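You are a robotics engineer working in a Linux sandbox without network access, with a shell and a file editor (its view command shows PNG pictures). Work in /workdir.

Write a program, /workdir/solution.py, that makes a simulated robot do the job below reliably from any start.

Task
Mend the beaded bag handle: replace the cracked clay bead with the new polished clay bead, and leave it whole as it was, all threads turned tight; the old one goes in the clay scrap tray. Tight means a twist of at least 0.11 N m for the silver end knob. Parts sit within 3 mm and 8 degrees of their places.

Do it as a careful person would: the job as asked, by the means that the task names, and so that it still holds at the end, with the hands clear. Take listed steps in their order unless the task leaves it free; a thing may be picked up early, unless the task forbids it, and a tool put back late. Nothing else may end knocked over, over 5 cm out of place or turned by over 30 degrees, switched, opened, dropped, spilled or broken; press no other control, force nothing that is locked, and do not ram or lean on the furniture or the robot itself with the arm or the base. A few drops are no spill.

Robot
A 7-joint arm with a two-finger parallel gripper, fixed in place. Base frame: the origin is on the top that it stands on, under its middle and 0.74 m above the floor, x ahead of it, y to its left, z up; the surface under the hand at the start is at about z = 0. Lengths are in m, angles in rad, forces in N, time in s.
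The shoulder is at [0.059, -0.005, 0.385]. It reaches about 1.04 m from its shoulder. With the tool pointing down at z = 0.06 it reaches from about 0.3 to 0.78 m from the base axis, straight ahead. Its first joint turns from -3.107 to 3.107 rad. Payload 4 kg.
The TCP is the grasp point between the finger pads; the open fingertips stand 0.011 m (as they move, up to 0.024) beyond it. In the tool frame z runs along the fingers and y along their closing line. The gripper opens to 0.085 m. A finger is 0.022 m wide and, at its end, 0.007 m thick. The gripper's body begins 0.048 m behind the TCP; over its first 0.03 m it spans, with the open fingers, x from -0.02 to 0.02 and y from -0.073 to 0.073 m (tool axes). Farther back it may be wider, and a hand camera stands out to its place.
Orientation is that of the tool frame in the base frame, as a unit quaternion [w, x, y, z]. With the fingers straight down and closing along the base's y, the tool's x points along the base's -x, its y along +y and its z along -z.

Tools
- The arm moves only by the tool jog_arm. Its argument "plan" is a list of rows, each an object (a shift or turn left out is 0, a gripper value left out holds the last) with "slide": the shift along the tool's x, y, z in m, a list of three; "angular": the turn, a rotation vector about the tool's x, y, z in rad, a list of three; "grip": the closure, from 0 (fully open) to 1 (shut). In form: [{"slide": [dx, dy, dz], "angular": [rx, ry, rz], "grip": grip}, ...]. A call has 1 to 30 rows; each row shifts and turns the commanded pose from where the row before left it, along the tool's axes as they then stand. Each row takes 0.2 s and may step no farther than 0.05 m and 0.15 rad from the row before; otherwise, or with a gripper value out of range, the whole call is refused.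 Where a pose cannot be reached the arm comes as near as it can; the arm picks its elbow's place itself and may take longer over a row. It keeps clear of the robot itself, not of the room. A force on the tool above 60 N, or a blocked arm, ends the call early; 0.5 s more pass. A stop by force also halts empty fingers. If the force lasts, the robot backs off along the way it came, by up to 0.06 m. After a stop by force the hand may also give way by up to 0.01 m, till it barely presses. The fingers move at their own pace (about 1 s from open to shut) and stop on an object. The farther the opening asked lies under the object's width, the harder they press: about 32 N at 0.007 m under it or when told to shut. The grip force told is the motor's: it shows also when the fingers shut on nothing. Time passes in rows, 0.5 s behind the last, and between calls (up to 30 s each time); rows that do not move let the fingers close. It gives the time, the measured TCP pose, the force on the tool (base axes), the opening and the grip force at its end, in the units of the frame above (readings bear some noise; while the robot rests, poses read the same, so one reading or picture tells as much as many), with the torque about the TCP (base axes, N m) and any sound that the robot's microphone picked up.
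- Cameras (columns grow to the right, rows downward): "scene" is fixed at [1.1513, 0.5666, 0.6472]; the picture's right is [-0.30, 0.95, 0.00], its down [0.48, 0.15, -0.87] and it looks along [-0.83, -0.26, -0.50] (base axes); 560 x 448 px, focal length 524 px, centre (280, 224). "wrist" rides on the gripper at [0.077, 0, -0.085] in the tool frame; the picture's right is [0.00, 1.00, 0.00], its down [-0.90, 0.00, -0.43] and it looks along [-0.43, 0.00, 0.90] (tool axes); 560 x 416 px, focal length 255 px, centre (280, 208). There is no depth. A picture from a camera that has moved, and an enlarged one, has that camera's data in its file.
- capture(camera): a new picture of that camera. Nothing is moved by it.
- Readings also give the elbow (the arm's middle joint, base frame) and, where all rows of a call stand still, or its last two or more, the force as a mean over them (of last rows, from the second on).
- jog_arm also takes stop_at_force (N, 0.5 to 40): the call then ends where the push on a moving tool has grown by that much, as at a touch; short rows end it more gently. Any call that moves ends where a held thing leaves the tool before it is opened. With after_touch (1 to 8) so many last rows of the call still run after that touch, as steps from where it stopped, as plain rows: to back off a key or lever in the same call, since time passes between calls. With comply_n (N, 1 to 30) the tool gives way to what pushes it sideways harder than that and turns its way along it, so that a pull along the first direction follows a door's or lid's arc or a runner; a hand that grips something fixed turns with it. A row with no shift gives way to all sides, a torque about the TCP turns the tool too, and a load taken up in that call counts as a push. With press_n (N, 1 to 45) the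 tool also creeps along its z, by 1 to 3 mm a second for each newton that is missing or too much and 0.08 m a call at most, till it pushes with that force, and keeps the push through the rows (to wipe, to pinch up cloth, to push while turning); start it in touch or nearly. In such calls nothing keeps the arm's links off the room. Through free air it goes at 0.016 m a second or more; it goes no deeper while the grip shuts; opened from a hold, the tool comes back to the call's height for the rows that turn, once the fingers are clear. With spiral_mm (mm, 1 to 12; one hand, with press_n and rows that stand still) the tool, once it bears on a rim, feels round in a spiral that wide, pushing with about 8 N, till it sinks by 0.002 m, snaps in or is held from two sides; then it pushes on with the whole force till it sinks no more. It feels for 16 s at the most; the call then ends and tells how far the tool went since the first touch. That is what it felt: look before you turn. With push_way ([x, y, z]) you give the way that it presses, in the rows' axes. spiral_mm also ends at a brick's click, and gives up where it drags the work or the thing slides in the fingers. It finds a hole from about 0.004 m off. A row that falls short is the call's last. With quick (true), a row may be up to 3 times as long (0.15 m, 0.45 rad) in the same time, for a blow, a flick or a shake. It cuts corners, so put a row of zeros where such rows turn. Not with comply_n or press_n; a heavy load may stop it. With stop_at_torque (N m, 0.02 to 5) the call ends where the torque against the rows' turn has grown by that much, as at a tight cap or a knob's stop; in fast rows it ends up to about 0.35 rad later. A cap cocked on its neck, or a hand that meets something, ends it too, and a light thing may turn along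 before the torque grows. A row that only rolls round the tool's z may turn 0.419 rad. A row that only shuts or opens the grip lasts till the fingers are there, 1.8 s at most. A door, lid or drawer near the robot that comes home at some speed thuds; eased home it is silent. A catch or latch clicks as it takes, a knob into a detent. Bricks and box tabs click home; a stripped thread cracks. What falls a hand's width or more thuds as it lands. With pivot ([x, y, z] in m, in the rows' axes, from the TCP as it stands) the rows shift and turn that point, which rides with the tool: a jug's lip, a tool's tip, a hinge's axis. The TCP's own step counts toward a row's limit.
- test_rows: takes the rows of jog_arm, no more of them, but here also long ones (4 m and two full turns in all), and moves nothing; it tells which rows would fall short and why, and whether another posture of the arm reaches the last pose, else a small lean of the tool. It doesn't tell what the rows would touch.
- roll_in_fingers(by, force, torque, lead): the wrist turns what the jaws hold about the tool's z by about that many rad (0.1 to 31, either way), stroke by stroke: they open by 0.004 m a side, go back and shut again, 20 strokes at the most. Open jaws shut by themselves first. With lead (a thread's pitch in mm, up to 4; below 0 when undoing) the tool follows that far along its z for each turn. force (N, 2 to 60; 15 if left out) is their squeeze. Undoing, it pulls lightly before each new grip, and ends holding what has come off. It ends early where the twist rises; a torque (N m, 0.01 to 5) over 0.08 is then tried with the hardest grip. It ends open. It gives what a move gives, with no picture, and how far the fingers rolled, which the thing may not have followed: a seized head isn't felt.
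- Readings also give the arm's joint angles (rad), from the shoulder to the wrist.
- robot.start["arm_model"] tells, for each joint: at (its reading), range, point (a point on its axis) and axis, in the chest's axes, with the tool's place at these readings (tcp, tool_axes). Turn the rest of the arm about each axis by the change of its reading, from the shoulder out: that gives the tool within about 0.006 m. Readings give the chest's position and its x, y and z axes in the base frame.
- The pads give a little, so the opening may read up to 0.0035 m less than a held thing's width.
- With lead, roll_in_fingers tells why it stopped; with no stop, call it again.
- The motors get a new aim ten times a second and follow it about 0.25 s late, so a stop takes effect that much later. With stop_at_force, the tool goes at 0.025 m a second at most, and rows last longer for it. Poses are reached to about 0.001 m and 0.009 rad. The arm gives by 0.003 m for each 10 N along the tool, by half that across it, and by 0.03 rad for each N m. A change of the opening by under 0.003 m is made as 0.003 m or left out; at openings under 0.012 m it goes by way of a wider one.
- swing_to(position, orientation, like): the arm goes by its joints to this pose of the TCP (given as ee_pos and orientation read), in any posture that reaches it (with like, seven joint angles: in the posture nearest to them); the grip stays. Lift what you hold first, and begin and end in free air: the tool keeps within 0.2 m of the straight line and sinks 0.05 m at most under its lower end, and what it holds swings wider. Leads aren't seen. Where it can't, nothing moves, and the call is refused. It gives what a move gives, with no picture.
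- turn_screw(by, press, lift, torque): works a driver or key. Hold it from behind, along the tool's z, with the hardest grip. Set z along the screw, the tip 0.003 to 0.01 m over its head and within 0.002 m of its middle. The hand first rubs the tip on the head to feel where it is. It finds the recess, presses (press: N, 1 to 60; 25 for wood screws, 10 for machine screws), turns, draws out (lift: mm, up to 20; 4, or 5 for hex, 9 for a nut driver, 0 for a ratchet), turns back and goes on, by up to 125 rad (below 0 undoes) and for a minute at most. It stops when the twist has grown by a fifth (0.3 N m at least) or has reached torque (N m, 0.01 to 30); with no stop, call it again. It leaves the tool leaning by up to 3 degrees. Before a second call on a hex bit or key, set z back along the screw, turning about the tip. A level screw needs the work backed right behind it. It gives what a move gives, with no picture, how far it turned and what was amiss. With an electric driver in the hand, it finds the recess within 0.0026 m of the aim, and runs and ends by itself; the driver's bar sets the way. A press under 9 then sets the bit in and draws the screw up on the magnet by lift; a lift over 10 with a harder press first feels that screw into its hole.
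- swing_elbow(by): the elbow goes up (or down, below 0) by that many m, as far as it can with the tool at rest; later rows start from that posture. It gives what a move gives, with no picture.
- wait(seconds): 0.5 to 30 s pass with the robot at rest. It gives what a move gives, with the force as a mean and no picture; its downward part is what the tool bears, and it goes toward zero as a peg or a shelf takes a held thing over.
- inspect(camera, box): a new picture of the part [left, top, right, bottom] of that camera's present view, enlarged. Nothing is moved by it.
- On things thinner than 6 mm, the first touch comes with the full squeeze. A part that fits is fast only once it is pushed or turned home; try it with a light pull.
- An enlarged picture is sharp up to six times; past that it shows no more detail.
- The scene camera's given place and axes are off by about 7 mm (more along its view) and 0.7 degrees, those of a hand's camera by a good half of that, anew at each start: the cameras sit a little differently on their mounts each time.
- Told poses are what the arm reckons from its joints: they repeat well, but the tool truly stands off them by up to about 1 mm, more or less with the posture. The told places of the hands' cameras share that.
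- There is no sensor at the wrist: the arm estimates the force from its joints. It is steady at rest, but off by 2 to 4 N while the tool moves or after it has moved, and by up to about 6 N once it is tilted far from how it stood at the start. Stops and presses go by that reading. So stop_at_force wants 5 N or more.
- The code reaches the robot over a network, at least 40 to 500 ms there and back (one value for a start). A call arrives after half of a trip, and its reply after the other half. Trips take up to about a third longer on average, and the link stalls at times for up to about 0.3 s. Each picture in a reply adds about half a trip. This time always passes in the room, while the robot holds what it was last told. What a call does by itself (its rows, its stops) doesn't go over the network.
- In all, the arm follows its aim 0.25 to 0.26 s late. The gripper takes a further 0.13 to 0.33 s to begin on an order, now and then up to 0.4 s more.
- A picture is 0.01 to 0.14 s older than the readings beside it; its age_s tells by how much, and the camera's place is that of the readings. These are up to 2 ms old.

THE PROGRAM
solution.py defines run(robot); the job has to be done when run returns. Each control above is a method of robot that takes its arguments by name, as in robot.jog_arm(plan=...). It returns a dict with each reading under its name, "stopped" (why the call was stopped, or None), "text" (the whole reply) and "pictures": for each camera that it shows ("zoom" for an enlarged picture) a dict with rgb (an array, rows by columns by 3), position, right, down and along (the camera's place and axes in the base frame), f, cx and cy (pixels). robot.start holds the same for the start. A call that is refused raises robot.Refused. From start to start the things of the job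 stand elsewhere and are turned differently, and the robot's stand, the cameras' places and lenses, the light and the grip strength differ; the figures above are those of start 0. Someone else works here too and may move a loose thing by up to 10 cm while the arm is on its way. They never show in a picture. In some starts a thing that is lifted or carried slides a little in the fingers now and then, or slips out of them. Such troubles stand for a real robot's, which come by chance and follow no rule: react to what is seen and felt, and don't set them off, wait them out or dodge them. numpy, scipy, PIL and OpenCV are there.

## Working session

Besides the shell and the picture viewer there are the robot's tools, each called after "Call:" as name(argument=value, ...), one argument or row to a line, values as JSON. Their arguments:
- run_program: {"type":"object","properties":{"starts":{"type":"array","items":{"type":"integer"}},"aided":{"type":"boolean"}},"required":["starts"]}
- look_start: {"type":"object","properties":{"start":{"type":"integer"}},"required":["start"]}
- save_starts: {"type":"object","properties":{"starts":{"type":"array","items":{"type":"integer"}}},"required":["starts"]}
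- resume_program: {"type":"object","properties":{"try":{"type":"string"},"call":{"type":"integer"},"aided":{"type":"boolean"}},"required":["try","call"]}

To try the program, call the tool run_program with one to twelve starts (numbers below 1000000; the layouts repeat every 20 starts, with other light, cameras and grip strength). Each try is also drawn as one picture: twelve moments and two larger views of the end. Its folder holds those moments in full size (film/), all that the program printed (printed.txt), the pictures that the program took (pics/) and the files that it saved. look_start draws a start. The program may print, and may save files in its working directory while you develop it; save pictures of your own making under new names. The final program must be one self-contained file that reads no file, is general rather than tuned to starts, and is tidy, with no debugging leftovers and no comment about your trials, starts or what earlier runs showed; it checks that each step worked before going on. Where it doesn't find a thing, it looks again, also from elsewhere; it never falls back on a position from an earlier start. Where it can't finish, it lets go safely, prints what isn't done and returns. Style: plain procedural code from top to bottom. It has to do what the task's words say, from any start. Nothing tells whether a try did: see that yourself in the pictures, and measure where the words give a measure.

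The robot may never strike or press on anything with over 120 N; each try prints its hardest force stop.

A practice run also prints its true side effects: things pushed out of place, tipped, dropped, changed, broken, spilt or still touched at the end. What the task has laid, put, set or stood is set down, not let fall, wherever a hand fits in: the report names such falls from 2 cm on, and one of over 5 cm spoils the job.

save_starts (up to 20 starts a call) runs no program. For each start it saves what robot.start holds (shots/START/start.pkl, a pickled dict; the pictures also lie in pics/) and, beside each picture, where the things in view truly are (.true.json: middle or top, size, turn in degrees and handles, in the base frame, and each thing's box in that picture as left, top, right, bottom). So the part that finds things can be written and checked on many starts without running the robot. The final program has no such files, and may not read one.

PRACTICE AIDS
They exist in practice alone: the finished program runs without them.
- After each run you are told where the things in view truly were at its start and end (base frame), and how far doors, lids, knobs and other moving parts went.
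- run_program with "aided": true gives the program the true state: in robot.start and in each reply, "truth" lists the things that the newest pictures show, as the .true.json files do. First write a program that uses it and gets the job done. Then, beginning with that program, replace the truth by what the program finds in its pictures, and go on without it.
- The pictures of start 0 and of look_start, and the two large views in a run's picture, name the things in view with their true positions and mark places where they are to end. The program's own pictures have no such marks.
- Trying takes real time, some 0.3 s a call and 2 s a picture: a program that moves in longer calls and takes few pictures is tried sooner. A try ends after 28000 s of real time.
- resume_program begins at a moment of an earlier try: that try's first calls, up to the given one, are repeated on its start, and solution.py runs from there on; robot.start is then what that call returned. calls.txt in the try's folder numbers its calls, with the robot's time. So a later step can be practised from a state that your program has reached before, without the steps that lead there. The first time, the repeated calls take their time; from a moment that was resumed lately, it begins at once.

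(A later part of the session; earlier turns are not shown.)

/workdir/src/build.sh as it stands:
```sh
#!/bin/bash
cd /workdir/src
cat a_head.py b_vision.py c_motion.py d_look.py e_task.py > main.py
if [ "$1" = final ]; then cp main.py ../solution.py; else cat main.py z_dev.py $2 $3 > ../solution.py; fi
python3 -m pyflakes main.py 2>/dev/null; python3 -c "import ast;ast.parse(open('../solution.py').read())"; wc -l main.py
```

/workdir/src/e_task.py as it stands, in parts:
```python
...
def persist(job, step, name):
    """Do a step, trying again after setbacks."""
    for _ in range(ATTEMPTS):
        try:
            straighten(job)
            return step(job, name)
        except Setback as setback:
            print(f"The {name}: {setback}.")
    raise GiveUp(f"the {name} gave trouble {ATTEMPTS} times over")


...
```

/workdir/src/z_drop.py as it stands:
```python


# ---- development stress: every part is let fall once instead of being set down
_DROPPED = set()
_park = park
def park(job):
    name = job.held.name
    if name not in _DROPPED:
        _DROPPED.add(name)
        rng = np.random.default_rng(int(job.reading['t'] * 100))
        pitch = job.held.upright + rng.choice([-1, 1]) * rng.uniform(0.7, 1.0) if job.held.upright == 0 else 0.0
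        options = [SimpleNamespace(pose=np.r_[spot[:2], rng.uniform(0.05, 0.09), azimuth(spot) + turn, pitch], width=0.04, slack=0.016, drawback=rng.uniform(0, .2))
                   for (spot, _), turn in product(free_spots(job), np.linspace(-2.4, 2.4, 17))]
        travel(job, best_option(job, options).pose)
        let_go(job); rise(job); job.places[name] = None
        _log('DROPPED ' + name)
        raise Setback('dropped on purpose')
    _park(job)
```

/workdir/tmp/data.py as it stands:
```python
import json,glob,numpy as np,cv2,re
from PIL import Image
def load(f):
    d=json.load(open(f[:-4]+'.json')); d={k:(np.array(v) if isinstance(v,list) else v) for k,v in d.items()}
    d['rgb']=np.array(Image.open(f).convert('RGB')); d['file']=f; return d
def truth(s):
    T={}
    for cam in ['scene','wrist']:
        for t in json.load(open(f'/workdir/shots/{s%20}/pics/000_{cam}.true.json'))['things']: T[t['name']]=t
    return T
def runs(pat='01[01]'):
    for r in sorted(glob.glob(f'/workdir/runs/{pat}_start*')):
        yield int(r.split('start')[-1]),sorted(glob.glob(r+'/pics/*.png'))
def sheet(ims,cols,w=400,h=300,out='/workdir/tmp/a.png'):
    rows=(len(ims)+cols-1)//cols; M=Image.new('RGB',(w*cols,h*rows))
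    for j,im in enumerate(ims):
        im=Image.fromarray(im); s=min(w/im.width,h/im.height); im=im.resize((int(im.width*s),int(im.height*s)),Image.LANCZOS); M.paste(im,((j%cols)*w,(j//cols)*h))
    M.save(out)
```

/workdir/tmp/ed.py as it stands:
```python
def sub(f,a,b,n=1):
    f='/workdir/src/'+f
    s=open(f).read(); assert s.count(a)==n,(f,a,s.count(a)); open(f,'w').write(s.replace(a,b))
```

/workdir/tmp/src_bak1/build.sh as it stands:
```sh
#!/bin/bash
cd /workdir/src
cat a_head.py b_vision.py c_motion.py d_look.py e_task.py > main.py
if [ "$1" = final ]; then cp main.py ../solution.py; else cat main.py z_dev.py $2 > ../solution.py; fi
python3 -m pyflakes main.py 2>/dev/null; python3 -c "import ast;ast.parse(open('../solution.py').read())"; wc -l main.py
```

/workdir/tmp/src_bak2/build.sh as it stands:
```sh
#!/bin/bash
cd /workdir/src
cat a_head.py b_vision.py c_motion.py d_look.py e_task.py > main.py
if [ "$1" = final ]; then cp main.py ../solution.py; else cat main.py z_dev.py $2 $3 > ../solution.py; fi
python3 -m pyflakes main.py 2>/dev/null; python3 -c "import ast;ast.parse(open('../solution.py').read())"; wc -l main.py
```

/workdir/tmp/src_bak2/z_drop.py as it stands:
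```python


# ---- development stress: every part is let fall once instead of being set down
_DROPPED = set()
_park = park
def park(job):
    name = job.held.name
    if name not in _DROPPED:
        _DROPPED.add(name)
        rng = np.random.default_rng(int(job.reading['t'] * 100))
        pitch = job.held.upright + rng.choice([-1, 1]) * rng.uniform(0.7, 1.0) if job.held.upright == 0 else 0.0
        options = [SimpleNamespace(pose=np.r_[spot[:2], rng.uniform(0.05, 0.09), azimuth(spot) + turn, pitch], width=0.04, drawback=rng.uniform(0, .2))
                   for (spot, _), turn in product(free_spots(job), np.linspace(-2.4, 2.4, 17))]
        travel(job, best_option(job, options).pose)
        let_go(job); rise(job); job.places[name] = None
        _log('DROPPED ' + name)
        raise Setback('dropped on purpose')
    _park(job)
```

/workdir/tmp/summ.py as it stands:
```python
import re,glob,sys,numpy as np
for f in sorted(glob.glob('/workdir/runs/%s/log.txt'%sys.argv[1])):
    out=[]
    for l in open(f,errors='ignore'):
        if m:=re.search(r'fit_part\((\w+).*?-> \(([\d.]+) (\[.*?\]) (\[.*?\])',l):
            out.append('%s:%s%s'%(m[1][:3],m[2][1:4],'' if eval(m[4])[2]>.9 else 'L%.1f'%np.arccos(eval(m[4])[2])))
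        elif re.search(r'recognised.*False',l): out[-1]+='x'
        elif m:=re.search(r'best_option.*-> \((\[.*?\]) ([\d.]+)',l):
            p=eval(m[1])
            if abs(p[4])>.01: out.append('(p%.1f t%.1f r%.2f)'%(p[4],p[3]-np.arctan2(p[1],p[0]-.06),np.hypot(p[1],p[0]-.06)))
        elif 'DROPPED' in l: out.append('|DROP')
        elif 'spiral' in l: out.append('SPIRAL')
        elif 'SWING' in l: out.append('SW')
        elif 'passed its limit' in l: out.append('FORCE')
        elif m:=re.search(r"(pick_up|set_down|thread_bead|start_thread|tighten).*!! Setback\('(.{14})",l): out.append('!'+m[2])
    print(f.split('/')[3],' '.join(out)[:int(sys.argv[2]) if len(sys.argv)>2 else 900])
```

View /workdir/runs/017_start45/film.png

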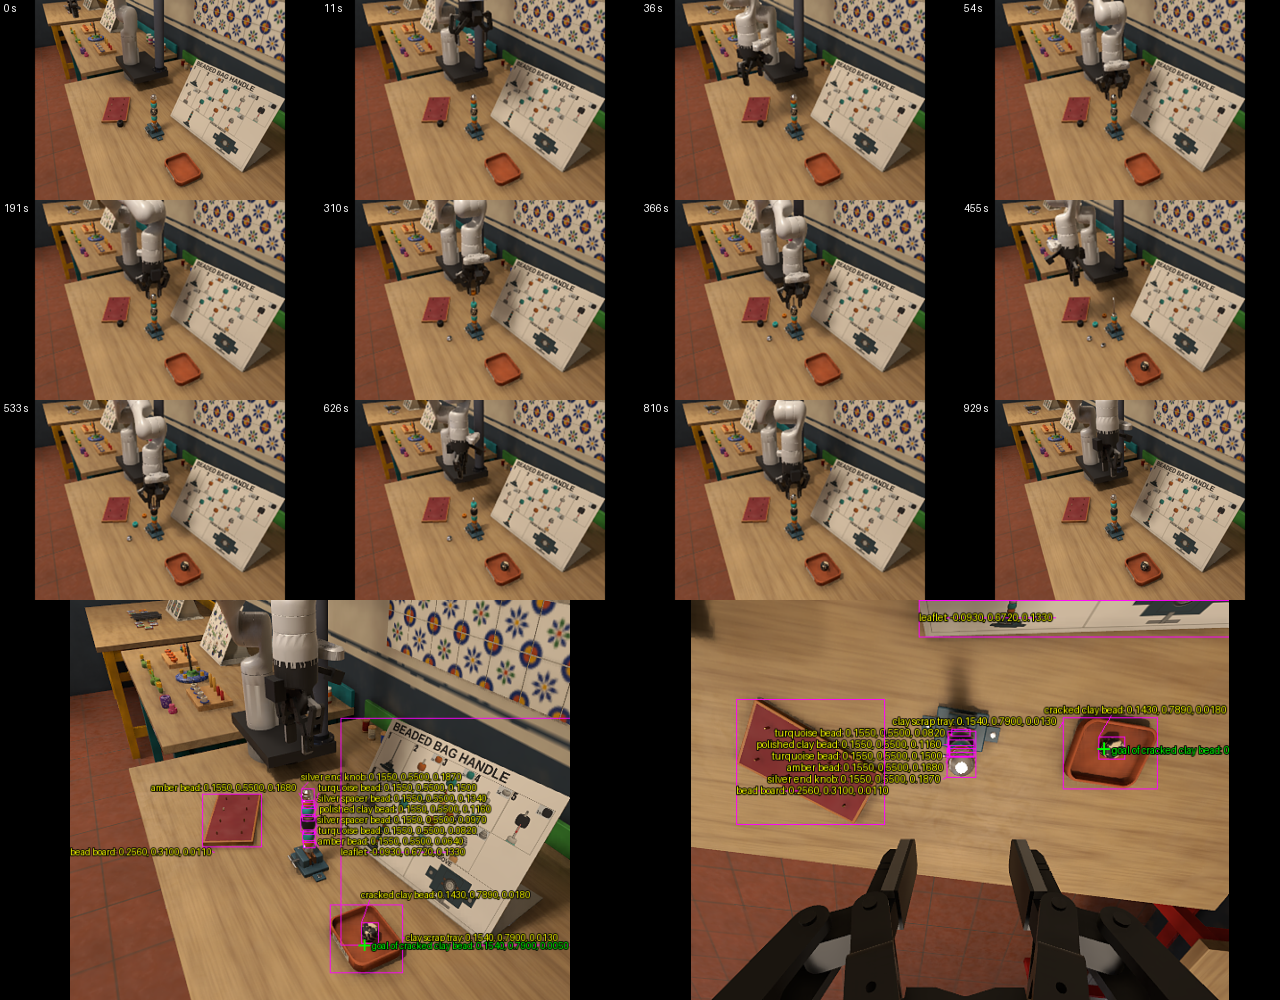

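```bash
cd /workdir/tmp; python3 summ.py '017*' 400; grep -h -E "SOUND" ../runs/017*/log.txt | cut -c1-140; for f in ../runs/017*/log.txt; do grep -E "roll_knob" $f | sed -E 's/.*-> \((.*) ([0-9.]+)\) \|.*/\2/' | tr '\n' ' '; echo; done
```

```text
017_start40 pol:.62 (p0.4 t-0.9 r0.69) cra:.49 pol:.61 spa:.57 tur:.69 amb:.58 !the fingers di amb:.05L1.6x amb:.60 kno:.31
017_start41 SW pol:.54 (p0.4 t0.9 r0.69) cra:.47 pol:.52 (p-0.5 t0.3 r0.51) (p-0.5 t-1.2 r0.63) pol:.59 spa:.44 tur:.65 amb:.53 kno:.28
017_start42 pol:.66 (p0.4 t-0.0 r0.80) cra:.54 pol:.67 spa:.49 tur:.68 amb:.63 kno:.31
017_start43 pol:.68 (p0.4 t0.3 r0.78) cra:.55 pol:.68 spa:.49 tur:.71 amb:.66 kno:.36
017_start44 pol:.55 (p0.4 t-0.9 r0.69) cra:.53 pol:.64 spa:.56 tur:.69 amb:.61 kno:.34
017_start45 pol:.67 (p0.4 t-0.3 r0.79) cra:.55 pol:.66 spa:.48 tur:.70 !it slipped out tur:.66 amb:.59 kno:.32
017_start46 pol:.57 (p0.4 t0.9 r0.70) cra:.51 pol:.64 spa:.51 tur:.67 amb:.52 kno:.32
017_start47 pol:.54 (p0.4 t-0.0 r0.79) cra:.51 pol:.61 spa:.48 tur:.63 amb:.58 kno:.29
017_start48 pol:.63 (p0.4 t-0.6 r0.76) cra:.46 pol:.59 spa:.53 tur:.69 amb:.65 !the fingers di amb:.04L1.6x amb:.65 kno:.32
017_start49 pol:.56 (p0.4 t-0.9 r0.70) cra:.50 pol:.56 spa:.44 tur:.69 amb:.59 kno:.29
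12.566 12.566 12.566 3.665 12.566 12.566 11.467 0.035 0.035 
12.566 12.566 12.566 3.665 12.566 12.566 11.467 0.384 1.047 
12.566 12.566 12.566 3.316 12.566 12.566 11.606 0.803 0.017 
12.566 12.566 12.566 3.316 12.566 12.566 11.065 0.017 0.017 
12.566 12.566 12.566 3.665 12.566 12.566 11.589 0.017 0.017 
12.566 12.566 12.566 3.316 12.566 12.566 11.816 0.035 0.035 
12.566 12.566 12.566 3.665 12.566 12.566 11.502 0.017 0.489 
12.566 12.566 12.566 3.316 12.566 12.566 11.606 1.065 0.908 
12.566 12.566 12.566 3.491 12.566 12.566 11.903 0.297 0.367 
12.566 12.566 12.566 3.665 12.566 12.566 11.833 0.035 0.035 
```

```bash
cd /workdir; src/build.sh final; awk 'length>120{print FILENAME": "FNR": "length}' solution.py; python3 - <<'E'
import ast,re
s=open('/workdir/solution.py').read(); t=ast.parse(s)
names=[n.name for n in t.body if isinstance(n,(ast.FunctionDef,ast.ClassDef))]
for n in t.body:
    if isinstance(n,ast.Assign):
        for x in ast.walk(n.targets[0]):
            if isinstance(x,ast.Name): names.append(x.id)
print('unused',[n for n in names if len(re.findall(r'\b'+n+r'\b',s))<2])
print('dups',[n for n in set(names) if names.count(n)>1])
print(re.findall(r'\n{4,}',s).__len__(), [m.start() for m in re.finditer(r'[^\n]\n\n# [A-Z]',s)].__len__())
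for f in t.body:
    if isinstance(f,ast.FunctionDef):
        used={x.id for x in ast.walk(f) if isinstance(x,ast.Name) and isinstance(x.ctx,ast.Load)}
        st={x.id for x in ast.walk(f) if isinstance(x,ast.Name) and isinstance(x.ctx,ast.Store)}|{a.arg for a in f.args.args}
        if st-used-{'_'}: print(f.name,st-used-{'_'})
E
grep -n "#" solution.py | cut -c1-150; grep -n -B3 -A2 "^# Pictures\|^# Moving" solution.py | head -30
```

```text
1205 main.py
unused ['run']
dups []
0 2
19:# Radius, length, and height of the middle when in place on the rod.
31:KNOB_COLLAR = [(0.0102, 0.007), (0.0105, 0.002)]  # radius and height of its two creases
38:TALL = 0.28  # taken as the height of large things and of what has not been seen
41:# Bounds of log brightness, log red/green and log blue/green, all relative to the table's wood.
60:FINGERTIP = 0.0235  # how far the fingertips stand beyond the TCP
61:SLACK, LEAST_SLACK = 0.016, 0.006  # how much wider than a part the fingers open
64:LOWEST_OVER_ROD = 0.139  # any lower, the palm meets the rod's tip
79:# Geometry
125:# Pictures
181:# Outlines of the parts
367:# The table as a whole
433:# Moving the arm
561:    # The hand turns while it points down, lest the wrist pass through straight and flip.
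599:# Choosing how to hold the hand
733:# Looking
786:        # What was once seen to be tall stays so: from behind, a shaded card can look like the table.
903:# Taking and setting down
953:        # Leaning, the hand passes the rod's tip and gets a deeper grip on this low bead.
1016:# The rod and its thread
1109:# The steps of the job
122-    return azimuth(point) + np.clip(wrap(turn), -2.7, 2.7)
123-
124-
125:# Pictures
126-
127-def make_view(picture, wood=0.0, mounting=np.zeros(6)):
--
430-    return ndimage.map_coordinates(ground.heights, np.moveaxis(cells, -1, 0), order=1, mode="nearest")
431-
432-
433:# Moving the arm
434-
435-def measured_axes(job):
```

```bash
cd /workdir/tmp; python3 - <<'E'
from ed import sub
sub('e_task.py','''        except Setback as setback:
''','''        except (Setback, job.robot.Refused) as setback:
''')
E
../src/build.sh final; md5sum ../solution.py; cp ../solution.py final_v1.py
```

```text
1205 main.py
81fc73ca594f77b694242f4ae592640e  ../solution.py
```

Call:
run_program(
  starts=[50,51,52,53,54,55,56,57,58,59],
)

```text
start 50: the program ran to its end; ended at 939 s after 317 calls; force stops 0; side effects: none; picture: runs/018_start50/film.png
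truly, at the start (base frame, m): amber bead middle [0.205, 0.4, 0.064], turned 90.0 degrees; turquoise bead middle [0.205, 0.4, 0.082], turned 90.0 degrees; silver spacer bead middle [0.205, 0.4, 0.097], turned 90.0 degrees; polished clay bead middle [0.178, 0.299, 0.025], turned 75.0 degrees; silver spacer bead middle [0.205, 0.4, 0.134], turned 90.0 degrees; turquoise bead middle [0.205, 0.4, 0.15], turned 90.0 degrees; amber bead middle [0.205, 0.4, 0.168], turned 90.0 degrees; silver end knob middle [0.205, 0.4, 0.187], turned 90.0 degrees; cracked clay bead middle [0.205, 0.4, 0.116], turned 90.0 degrees; handle scrap top [0.205, 0.64, 0.005], turned 90.0 degrees; leaflet middle [-0.008, 0.616, 0.133], turned 95.0 degrees; bead board middle [0.149, 0.243, 0.011], turned 117.0 degrees; clay scrap tray middle [0.205, 0.64, 0.013], turned 90.0 degrees
truly, at the end (base frame, m): amber bead middle [0.205, 0.4, 0.064], turned 90.0 degrees; turquoise bead middle [0.205, 0.4, 0.082], turned 90.0 degrees; silver spacer bead middle [0.205, 0.4, 0.097], turned 90.0 degrees; polished clay bead middle [0.205, 0.401, 0.116], turned 57.0 degrees; silver spacer bead middle [0.205, 0.401, 0.134], turned 90.0 degrees; turquoise bead middle [0.205, 0.399, 0.15], turned 91.0 degrees; amber bead middle [0.205, 0.401, 0.168], turned 104.0 degrees; silver end knob middle [0.205, 0.4, 0.187], turned 26.0 degrees; cracked clay bead middle [0.203, 0.639, 0.018], turned 149.0 degrees; handle scrap top [0.205, 0.64, 0.005], turned 90.0 degrees; bead board middle [0.159, 0.25, 0.011], turned 116.0 degrees; leaflet middle [-0.008, 0.616, 0.133], turned 95.0 degrees; clay scrap tray middle [0.205, 0.64, 0.013], turned 90.0 degrees
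The polished bead: the fingers did not close on it.
The handle is mended and tight, and the cracked bead lies in the scrap tray.

start 51: the program ran to its end; ended at 867 s after 309 calls; force stops 0; side effects: none; picture: runs/018_start51/film.png
truly, at the start (base frame, m): amber bead middle [0.499, 0.138, 0.064], turned 45.0 degrees; turquoise bead middle [0.499, 0.138, 0.082], turned 45.0 degrees; silver spacer bead middle [0.499, 0.138, 0.097], turned 45.0 degrees; polished clay bead middle [0.446, 0.069, 0.015], turned -40.0 degrees; silver spacer bead middle [0.499, 0.138, 0.134], turned 45.0 degrees; turquoise bead middle [0.499, 0.138, 0.15], turned 45.0 degrees; amber bead middle [0.499, 0.138, 0.168], turned 45.0 degrees; silver end knob middle [0.499, 0.138, 0.187], turned 45.0 degrees; cracked clay bead middle [0.499, 0.138, 0.116], turned 45.0 degrees; handle scrap top [0.668, 0.307, 0.005], turned 45.0 degrees; bead board middle [0.346, -0.007, 0.011], turned 45.0 degrees
truly, at the end (base frame, m): amber bead middle [0.499, 0.138, 0.064], turned 45.0 degrees; turquoise bead middle [0.499, 0.138, 0.082], turned 45.0 degrees; silver spacer bead middle [0.499, 0.138, 0.097], turned 45.0 degrees; polished clay bead middle [0.498, 0.137, 0.116], turned -148.0 degrees; silver spacer bead middle [0.499, 0.138, 0.134], turned 46.0 degrees; turquoise bead middle [0.498, 0.138, 0.15], turned 47.0 degrees; amber bead middle [0.499, 0.138, 0.168], turned 46.0 degrees; silver end knob middle [0.499, 0.138, 0.187], turned -27.0 degrees; cracked clay bead middle [0.663, 0.311, 0.018], turned 107.0 degrees; handle scrap top [0.668, 0.307, 0.005], turned 45.0 degrees; bead board middle [0.346, -0.007, 0.011], turned 45.0 degrees; clay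 scrap tray middle [0.668, 0.307, 0.013], turned 45.0 degrees; leaflet middle [0.478, 0.487, 0.133], turned 50.0 degrees
The handle is mended and tight, and the cracked bead lies in the scrap tray.

start 52: the program ran to its end; ended at 953 s after 314 calls; force stops 0; side effects: none; picture: runs/018_start52/film.png
truly, at the start (base frame, m): amber bead middle [0.534, 0.173, 0.064], turned 45.0 degrees; turquoise bead middle [0.534, 0.173, 0.082], turned 45.0 degrees; silver spacer bead middle [0.534, 0.173, 0.097], turned 45.0 degrees; polished clay bead middle [0.633, 0.198, 0.013], turned -130.0 degrees; silver spacer bead middle [0.534, 0.173, 0.134], turned 45.0 degrees; turquoise bead middle [0.534, 0.173, 0.15], turned 45.0 degrees; amber bead middle [0.534, 0.173, 0.168], turned 45.0 degrees; silver end knob middle [0.534, 0.173, 0.187], turned 45.0 degrees; cracked clay bead middle [0.534, 0.173, 0.116], turned 45.0 degrees; handle scrap top [0.704, 0.343, 0.005], turned 45.0 degrees
truly, at the end (base frame, m): amber bead middle [0.534, 0.173, 0.064], turned 45.0 degrees; turquoise bead middle [0.534, 0.173, 0.082], turned 45.0 degrees; silver spacer bead middle [0.534, 0.173, 0.097], turned 45.0 degrees; polished clay bead middle [0.534, 0.174, 0.116], turned -122.0 degrees; silver spacer bead middle [0.534, 0.173, 0.134], turned 52.0 degrees; turquoise bead middle [0.534, 0.173, 0.15], turned 46.0 degrees; amber bead middle [0.535, 0.173, 0.168], turned 55.0 degrees; silver end knob middle [0.534, 0.173, 0.187], turned -27.0 degrees; cracked clay bead middle [0.698, 0.348, 0.018], turned 106.0 degrees; handle scrap top [0.704, 0.343, 0.005], turned 45.0 degrees; bead board middle [0.382, 0.028, 0.011], turned 45.0 degrees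; clay scrap tray middle [0.704, 0.343, 0.013], turned 45.0 degrees
The amber bead: the fingers did not close on it.
The handle is mended and tight, and the cracked bead lies in the scrap tray.

start 53: the program ran to its end; ended at 961 s after 311 calls; force stops 0; side effects: none; picture: runs/018_start53/film.png
truly, at the start (base frame, m): amber bead middle [0.103, -0.392, 0.064], turned -45.0 degrees; turquoise bead middle [0.103, -0.392, 0.082], turned -45.0 degrees; polished clay bead middle [0.161, -0.378, 0.013], turned 154.0 degrees; silver spacer bead middle [0.103, -0.392, 0.134], turned -45.0 degrees; turquoise bead middle [0.103, -0.392, 0.15], turned -45.0 degrees; amber bead middle [0.103, -0.392, 0.168], turned -45.0 degrees; silver end knob middle [0.103, -0.392, 0.187], turned -45.0 degrees; cracked clay bead middle [0.103, -0.392, 0.116], turned -45.0 degrees; handle scrap top [0.272, -0.562, 0.005], turned -45.0 degrees
truly, at the end (base frame, m): amber bead middle [0.103, -0.392, 0.064], turned -45.0 degrees; turquoise bead middle [0.103, -0.392, 0.082], turned -45.0 degrees; polished clay bead middle [0.103, -0.393, 0.116], turned 58.0 degrees; silver spacer bead middle [0.103, -0.393, 0.134], turned -47.0 degrees; turquoise bead middle [0.102, -0.393, 0.15], turned -47.0 degrees; amber bead middle [0.103, -0.392, 0.168], turned -46.0 degrees; silver end knob middle [0.103, -0.392, 0.187], turned -128.0 degrees; cracked clay bead middle [0.277, -0.56, 0.018], turned 38.0 degrees; handle scrap top [0.272, -0.562, 0.005], turned -45.0 degrees; bead board middle [-0.042, -0.24, 0.011], turned -45.0 degrees; clay scrap tray middle [0.272, -0.562, 0.013], turned -45.0 degrees; leaflet middle [0.419, -0.245, 0.133], turned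 -27.0 degrees
The handle is mended and tight, and the cracked bead lies in the scrap tray.

start 54: the program ran to its end; ended at 886 s after 289 calls; force stops 0; side effects: none; picture: runs/018_start54/film.png
truly, at the start (base frame, m): amber bead middle [0.205, -0.55, 0.064], turned 90.0 degrees; turquoise bead middle [0.205, -0.55, 0.082], turned 90.0 degrees; silver spacer bead middle [0.205, -0.55, 0.097], turned 90.0 degrees; polished clay bead middle [0.305, -0.599, 0.013], turned -139.0 degrees; silver spacer bead middle [0.205, -0.55, 0.134], turned 90.0 degrees; turquoise bead middle [0.205, -0.55, 0.15], turned 90.0 degrees; amber bead middle [0.205, -0.55, 0.168], turned 90.0 degrees; silver end knob middle [0.205, -0.55, 0.187], turned 90.0 degrees; cracked clay bead middle [0.205, -0.55, 0.116], turned 90.0 degrees; handle scrap top [0.205, -0.31, 0.005], turned 90.0 degrees; leaflet middle [-0.026, -0.445, 0.133], turned 78.0 degrees; clay scrap tray middle [0.205, -0.31, 0.013], turned 90.0 degrees
truly, at the end (base frame, m): amber bead middle [0.205, -0.55, 0.064], turned 90.0 degrees; turquoise bead middle [0.205, -0.55, 0.082], turned 90.0 degrees; silver spacer bead middle [0.205, -0.55, 0.097], turned 90.0 degrees; polished clay bead middle [0.205, -0.55, 0.116], turned -147.0 degrees; silver spacer bead middle [0.205, -0.55, 0.134], turned 90.0 degrees; turquoise bead middle [0.205, -0.55, 0.15], turned 91.0 degrees; amber bead middle [0.205, -0.551, 0.168], turned 90.0 degrees; silver end knob middle [0.205, -0.55, 0.187], turned 17.0 degrees; cracked clay bead middle [0.203, -0.314, 0.018], turned -20.0 degrees; handle scrap top [0.205, -0.31, 0.005], turned 90.0 degrees; leaflet middle [-0.026, -0.445, 0.133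], turned 78.0 degrees; bead board middle [0.2, -0.76, 0.011], turned 90.0 degrees; clay scrap tray middle [0.205, -0.31, 0.013], turned 90.0 degrees
The handle is mended and tight, and the cracked bead lies in the scrap tray.

start 55: the program ran to its end; ended at 922 s after 289 calls; force stops 0; side effects: none; picture: runs/018_start55/film.png
truly, at the start (base frame, m): amber bead middle [0.255, 0.55, 0.064], turned 90.0 degrees; turquoise bead middle [0.255, 0.55, 0.082], turned 90.0 degrees; polished clay bead middle [0.308, 0.482, 0.013], turned 27.0 degrees; silver spacer bead middle [0.255, 0.55, 0.134], turned 90.0 degrees; turquoise bead middle [0.255, 0.55, 0.15], turned 90.0 degrees; amber bead middle [0.255, 0.55, 0.168], turned 90.0 degrees; silver end knob middle [0.255, 0.55, 0.187], turned 90.0 degrees; cracked clay bead middle [0.255, 0.55, 0.116], turned 90.0 degrees; handle scrap top [0.255, 0.79, 0.005], turned 90.0 degrees; bead board middle [0.25, 0.34, 0.011], turned 90.0 degrees
truly, at the end (base frame, m): amber bead middle [0.255, 0.55, 0.064], turned 90.0 degrees; turquoise bead middle [0.255, 0.55, 0.082], turned 90.0 degrees; polished clay bead middle [0.255, 0.551, 0.116], turned 106.0 degrees; silver spacer bead middle [0.255, 0.551, 0.134], turned 90.0 degrees; turquoise bead middle [0.255, 0.55, 0.15], turned 103.0 degrees; amber bead middle [0.255, 0.551, 0.168], turned 91.0 degrees; silver end knob middle [0.255, 0.55, 0.187], turned 17.0 degrees; cracked clay bead middle [0.245, 0.79, 0.018], turned 96.0 degrees; handle scrap top [0.255, 0.79, 0.005], turned 90.0 degrees; bead board middle [0.25, 0.34, 0.011], turned 90.0 degrees; clay scrap tray middle [0.255, 0.79, 0.013], turned 90.0 degrees
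The handle is mended and tight, and the cracked bead lies in the scrap tray.

start 56: the program ran to its end; ended at 896 s after 284 calls; force stops 0; side effects: none; picture: runs/018_start56/film.png
truly, at the start (base frame, m): amber bead middle [0.105, 0.45, 0.064], turned 90.0 degrees; turquoise bead middle [0.105, 0.45, 0.082], turned 90.0 degrees; silver spacer bead middle [0.105, 0.45, 0.097], turned 90.0 degrees; polished clay bead middle [0.04, 0.306, 0.013], turned 74.0 degrees; silver spacer bead middle [0.105, 0.45, 0.134], turned 90.0 degrees; turquoise bead middle [0.105, 0.45, 0.15], turned 90.0 degrees; amber bead middle [0.105, 0.45, 0.168], turned 90.0 degrees; silver end knob middle [0.105, 0.45, 0.187], turned 90.0 degrees; cracked clay bead middle [0.105, 0.45, 0.116], turned 90.0 degrees; handle scrap top [0.105, 0.69, 0.005], turned 90.0 degrees
truly, at the end (base frame, m): amber bead middle [0.105, 0.45, 0.064], turned 90.0 degrees; turquoise bead middle [0.105, 0.45, 0.082], turned 90.0 degrees; silver spacer bead middle [0.105, 0.45, 0.097], turned 90.0 degrees; polished clay bead middle [0.104, 0.45, 0.116], turned 155.0 degrees; silver spacer bead middle [0.104, 0.45, 0.134], turned 88.0 degrees; turquoise bead middle [0.105, 0.45, 0.15], turned 89.0 degrees; amber bead middle [0.105, 0.451, 0.168], turned 84.0 degrees; silver end knob middle [0.105, 0.45, 0.187], turned 5.0 degrees; cracked clay bead middle [0.103, 0.689, 0.018], turned 143.0 degrees; handle scrap top [0.105, 0.69, 0.005], turned 90.0 degrees; clay scrap tray middle [0.105, 0.69, 0.013], turned 90.0 degrees; bead board middle [-0.034, 0.26, 0.011], turned 92.0 degrees
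The handle is mended and tight, and the cracked bead lies in the scrap tray.

start 57: the program ran to its end; ended at 872 s after 283 calls; force stops 0; side effects: none; picture: runs/018_start57/film.png
truly, at the start (base frame, m): amber bead middle [0.5, -0.155, 0.064], turned 0.0 degrees; turquoise bead middle [0.5, -0.155, 0.082], turned 0.0 degrees; silver spacer bead middle [0.5, -0.155, 0.097], turned 0.0 degrees; polished clay bead middle [0.374, -0.116, 0.013], turned 83.0 degrees; silver spacer bead middle [0.5, -0.155, 0.134], turned 0.0 degrees; turquoise bead middle [0.5, -0.155, 0.15], turned 0.0 degrees; amber bead middle [0.5, -0.155, 0.168], turned 0.0 degrees; silver end knob middle [0.5, -0.155, 0.187], turned 0.0 degrees; cracked clay bead middle [0.5, -0.155, 0.116], turned 0.0 degrees; handle scrap top [0.74, -0.155, 0.005], turned 0.0 degrees; bead board middle [0.318, -0.23, 0.011], turned 27.0 degrees
truly, at the end (base frame, m): amber bead middle [0.5, -0.155, 0.064], turned 0.0 degrees; turquoise bead middle [0.5, -0.155, 0.082], turned 0.0 degrees; silver spacer bead middle [0.5, -0.155, 0.097], turned 0.0 degrees; polished clay bead middle [0.5, -0.155, 0.116], turned 122.0 degrees; silver spacer bead middle [0.5, -0.155, 0.134], turned 1.0 degrees; turquoise bead middle [0.5, -0.155, 0.15], turned 0.0 degrees; amber bead middle [0.499, -0.155, 0.168], turned 0.0 degrees; silver end knob middle [0.5, -0.155, 0.187], turned -80.0 degrees; cracked clay bead middle [0.738, -0.156, 0.018], turned 58.0 degrees; handle scrap top [0.74, -0.155, 0.005], turned 0.0 degrees; bead board middle [0.318, -0.23, 0.011], turned 27.0 degrees; clay scrap tray middle [0.74, -0.155, 0.013], turned 0.0 degrees; leaflet middle [0.684, 0.168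, 0.133], turned -15.0 degrees
The handle is mended and tight, and the cracked bead lies in the scrap tray.

start 58: the program ran to its end; ended at 956 s after 319 calls; force stops 0; side effects: none; picture: runs/018_start58/film.png
truly, at the start (base frame, m): amber bead middle [0.205, 0.5, 0.064], turned 90.0 degrees; turquoise bead middle [0.205, 0.5, 0.082], turned 90.0 degrees; silver spacer bead middle [0.205, 0.5, 0.097], turned 90.0 degrees; polished clay bead middle [0.22, 0.332, 0.013], turned -175.0 degrees; silver spacer bead middle [0.205, 0.5, 0.134], turned 90.0 degrees; turquoise bead middle [0.205, 0.5, 0.15], turned 90.0 degrees; amber bead middle [0.205, 0.5, 0.168], turned 90.0 degrees; silver end knob middle [0.205, 0.5, 0.187], turned 90.0 degrees; cracked clay bead middle [0.205, 0.5, 0.116], turned 90.0 degrees; handle scrap top [0.307, 0.491, 0.005], turned 86.0 degrees; leaflet middle [-0.022, 0.723, 0.133], turned 87.0 degrees; bead board middle [0.14, 0.241, 0.011], turned 112.0 degrees; clay scrap tray middle [0.307, 0.491, 0.013], turned 86.0 degrees
truly, at the end (base frame, m): amber bead middle [0.205, 0.5, 0.064], turned 90.0 degrees; turquoise bead middle [0.205, 0.5, 0.082], turned 90.0 degrees; silver spacer bead middle [0.205, 0.5, 0.097], turned 90.0 degrees; polished clay bead middle [0.205, 0.5, 0.116], turned -167.0 degrees; silver spacer bead middle [0.205, 0.501, 0.134], turned 113.0 degrees; turquoise bead middle [0.205, 0.501, 0.15], turned 90.0 degrees; amber bead middle [0.204, 0.5, 0.168], turned 108.0 degrees; silver end knob middle [0.205, 0.5, 0.187], turned -1.0 degrees; cracked clay bead middle [0.305, 0.491, 0.018], turned 166.0 degrees; handle scrap top [0.307, 0.491, 0.005], turned 86.0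 degrees; clay scrap tray middle [0.307, 0.491, 0.013], turned 86.0 degrees; leaflet middle [-0.022, 0.723, 0.133], turned 87.0 degrees; bead board middle [0.14, 0.241, 0.011], turned 112.0 degrees
The spacer: the fingers did not close on it.
The handle is mended and tight, and the cracked bead lies in the scrap tray.

start 59: the program ran to its end; ended at 826 s after 282 calls; force stops 0; side effects: none; picture: runs/018_start59/film.png
truly, at the start (base frame, m): amber bead middle [0.209, -0.428, 0.064], turned -45.0 degrees; turquoise bead middle [0.209, -0.428, 0.082], turned -45.0 degrees; silver spacer bead middle [0.209, -0.428, 0.097], turned -45.0 degrees; polished clay bead middle [0.136, -0.254, 0.025], turned 26.0 degrees; silver spacer bead middle [0.209, -0.428, 0.134], turned -45.0 degrees; turquoise bead middle [0.209, -0.428, 0.15], turned -45.0 degrees; amber bead middle [0.209, -0.428, 0.168], turned -45.0 degrees; silver end knob middle [0.209, -0.428, 0.187], turned -45.0 degrees; cracked clay bead middle [0.209, -0.428, 0.116], turned -45.0 degrees; handle scrap top [0.379, -0.597, 0.005], turned -45.0 degrees; leaflet middle [0.591, -0.559, 0.133], turned -46.0 degrees
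truly, at the end (base frame, m): amber bead middle [0.209, -0.428, 0.064], turned -45.0 degrees; turquoise bead middle [0.209, -0.428, 0.082], turned -45.0 degrees; silver spacer bead middle [0.209, -0.428, 0.097], turned -45.0 degrees; polished clay bead middle [0.209, -0.428, 0.116], turned 31.0 degrees; silver spacer bead middle [0.209, -0.428, 0.134], turned -43.0 degrees; turquoise bead middle [0.209, -0.428, 0.15], turned -44.0 degrees; amber bead middle [0.209, -0.428, 0.168], turned -44.0 degrees; silver end knob middle [0.209, -0.428, 0.187], turned -116.0 degrees; cracked clay bead middle [0.384, -0.594, 0.018], turned 16.0 degrees; handle scrap top [0.379, -0.597, 0.005], turned -45.0 degrees; bead board middle [0.149, -0.235, 0.011], turned -42.0 degrees; clay scrap tray middle [0.379, -0.597, 0.013], turned -45.0 degrees
The handle is mended and tight, and the cracked bead lies in the scrap tray.
```

```bash
cd /workdir/tmp; python3 - <<'E'
from data import *
fs=sorted(glob.glob('/workdir/runs/018_start50/pics/*.png'),key=lambda f:int(f.split('/')[-1].split('_')[0]))
print([f.split('/')[-1][:-4] for f in fs])
Z=[f for f in fs if 'zoom' in f]; W=[f for f in fs if 'wrist' in f]
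sheet([load(f)['rgb'] for f in Z[4:6]+Z[8:16]]+[load(W[i])['rgb'] for i in (2,-2)],4,420,320)
E
```

```text
['000_scene', '000_wrist', '001_scene', '004_wrist', '008_wrist', '012_wrist', '015_zoom', '019_zoom', '023_zoom', '027_zoom', '030_zoom', '034_zoom', '140_wrist', '144_wrist', '155_zoom', '159_zoom', '162_wrist', '165_wrist', '168_zoom', '171_zoom', '186_zoom', '190_zoom', '193_wrist', '196_wrist', '199_wrist', '202_zoom', '205_zoom', '227_zoom', '230_zoom', '251_zoom', '254_zoom', '275_zoom', '279_zoom', '299_zoom', '303_zoom', '339_zoom', '342_zoom', '345_zoom', '349_zoom']
```

View /workdir/tmp/a.png

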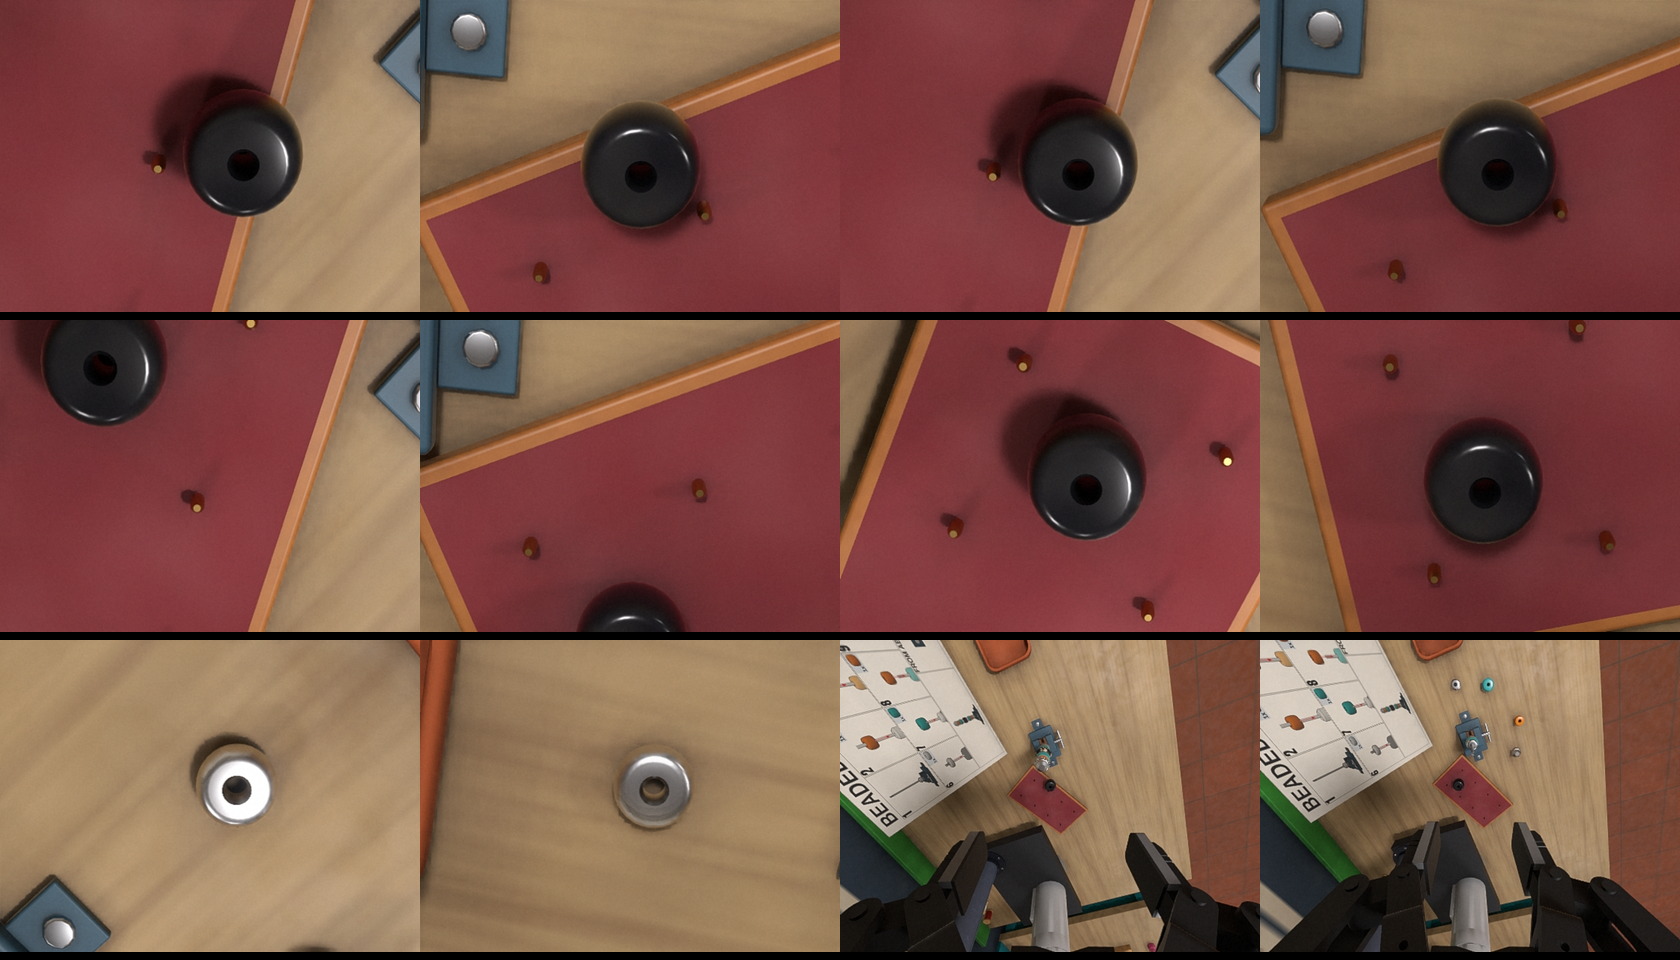

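```bash
cd /workdir; src/build.sh dev z_drop.py
```

```text
1205 main.py
```

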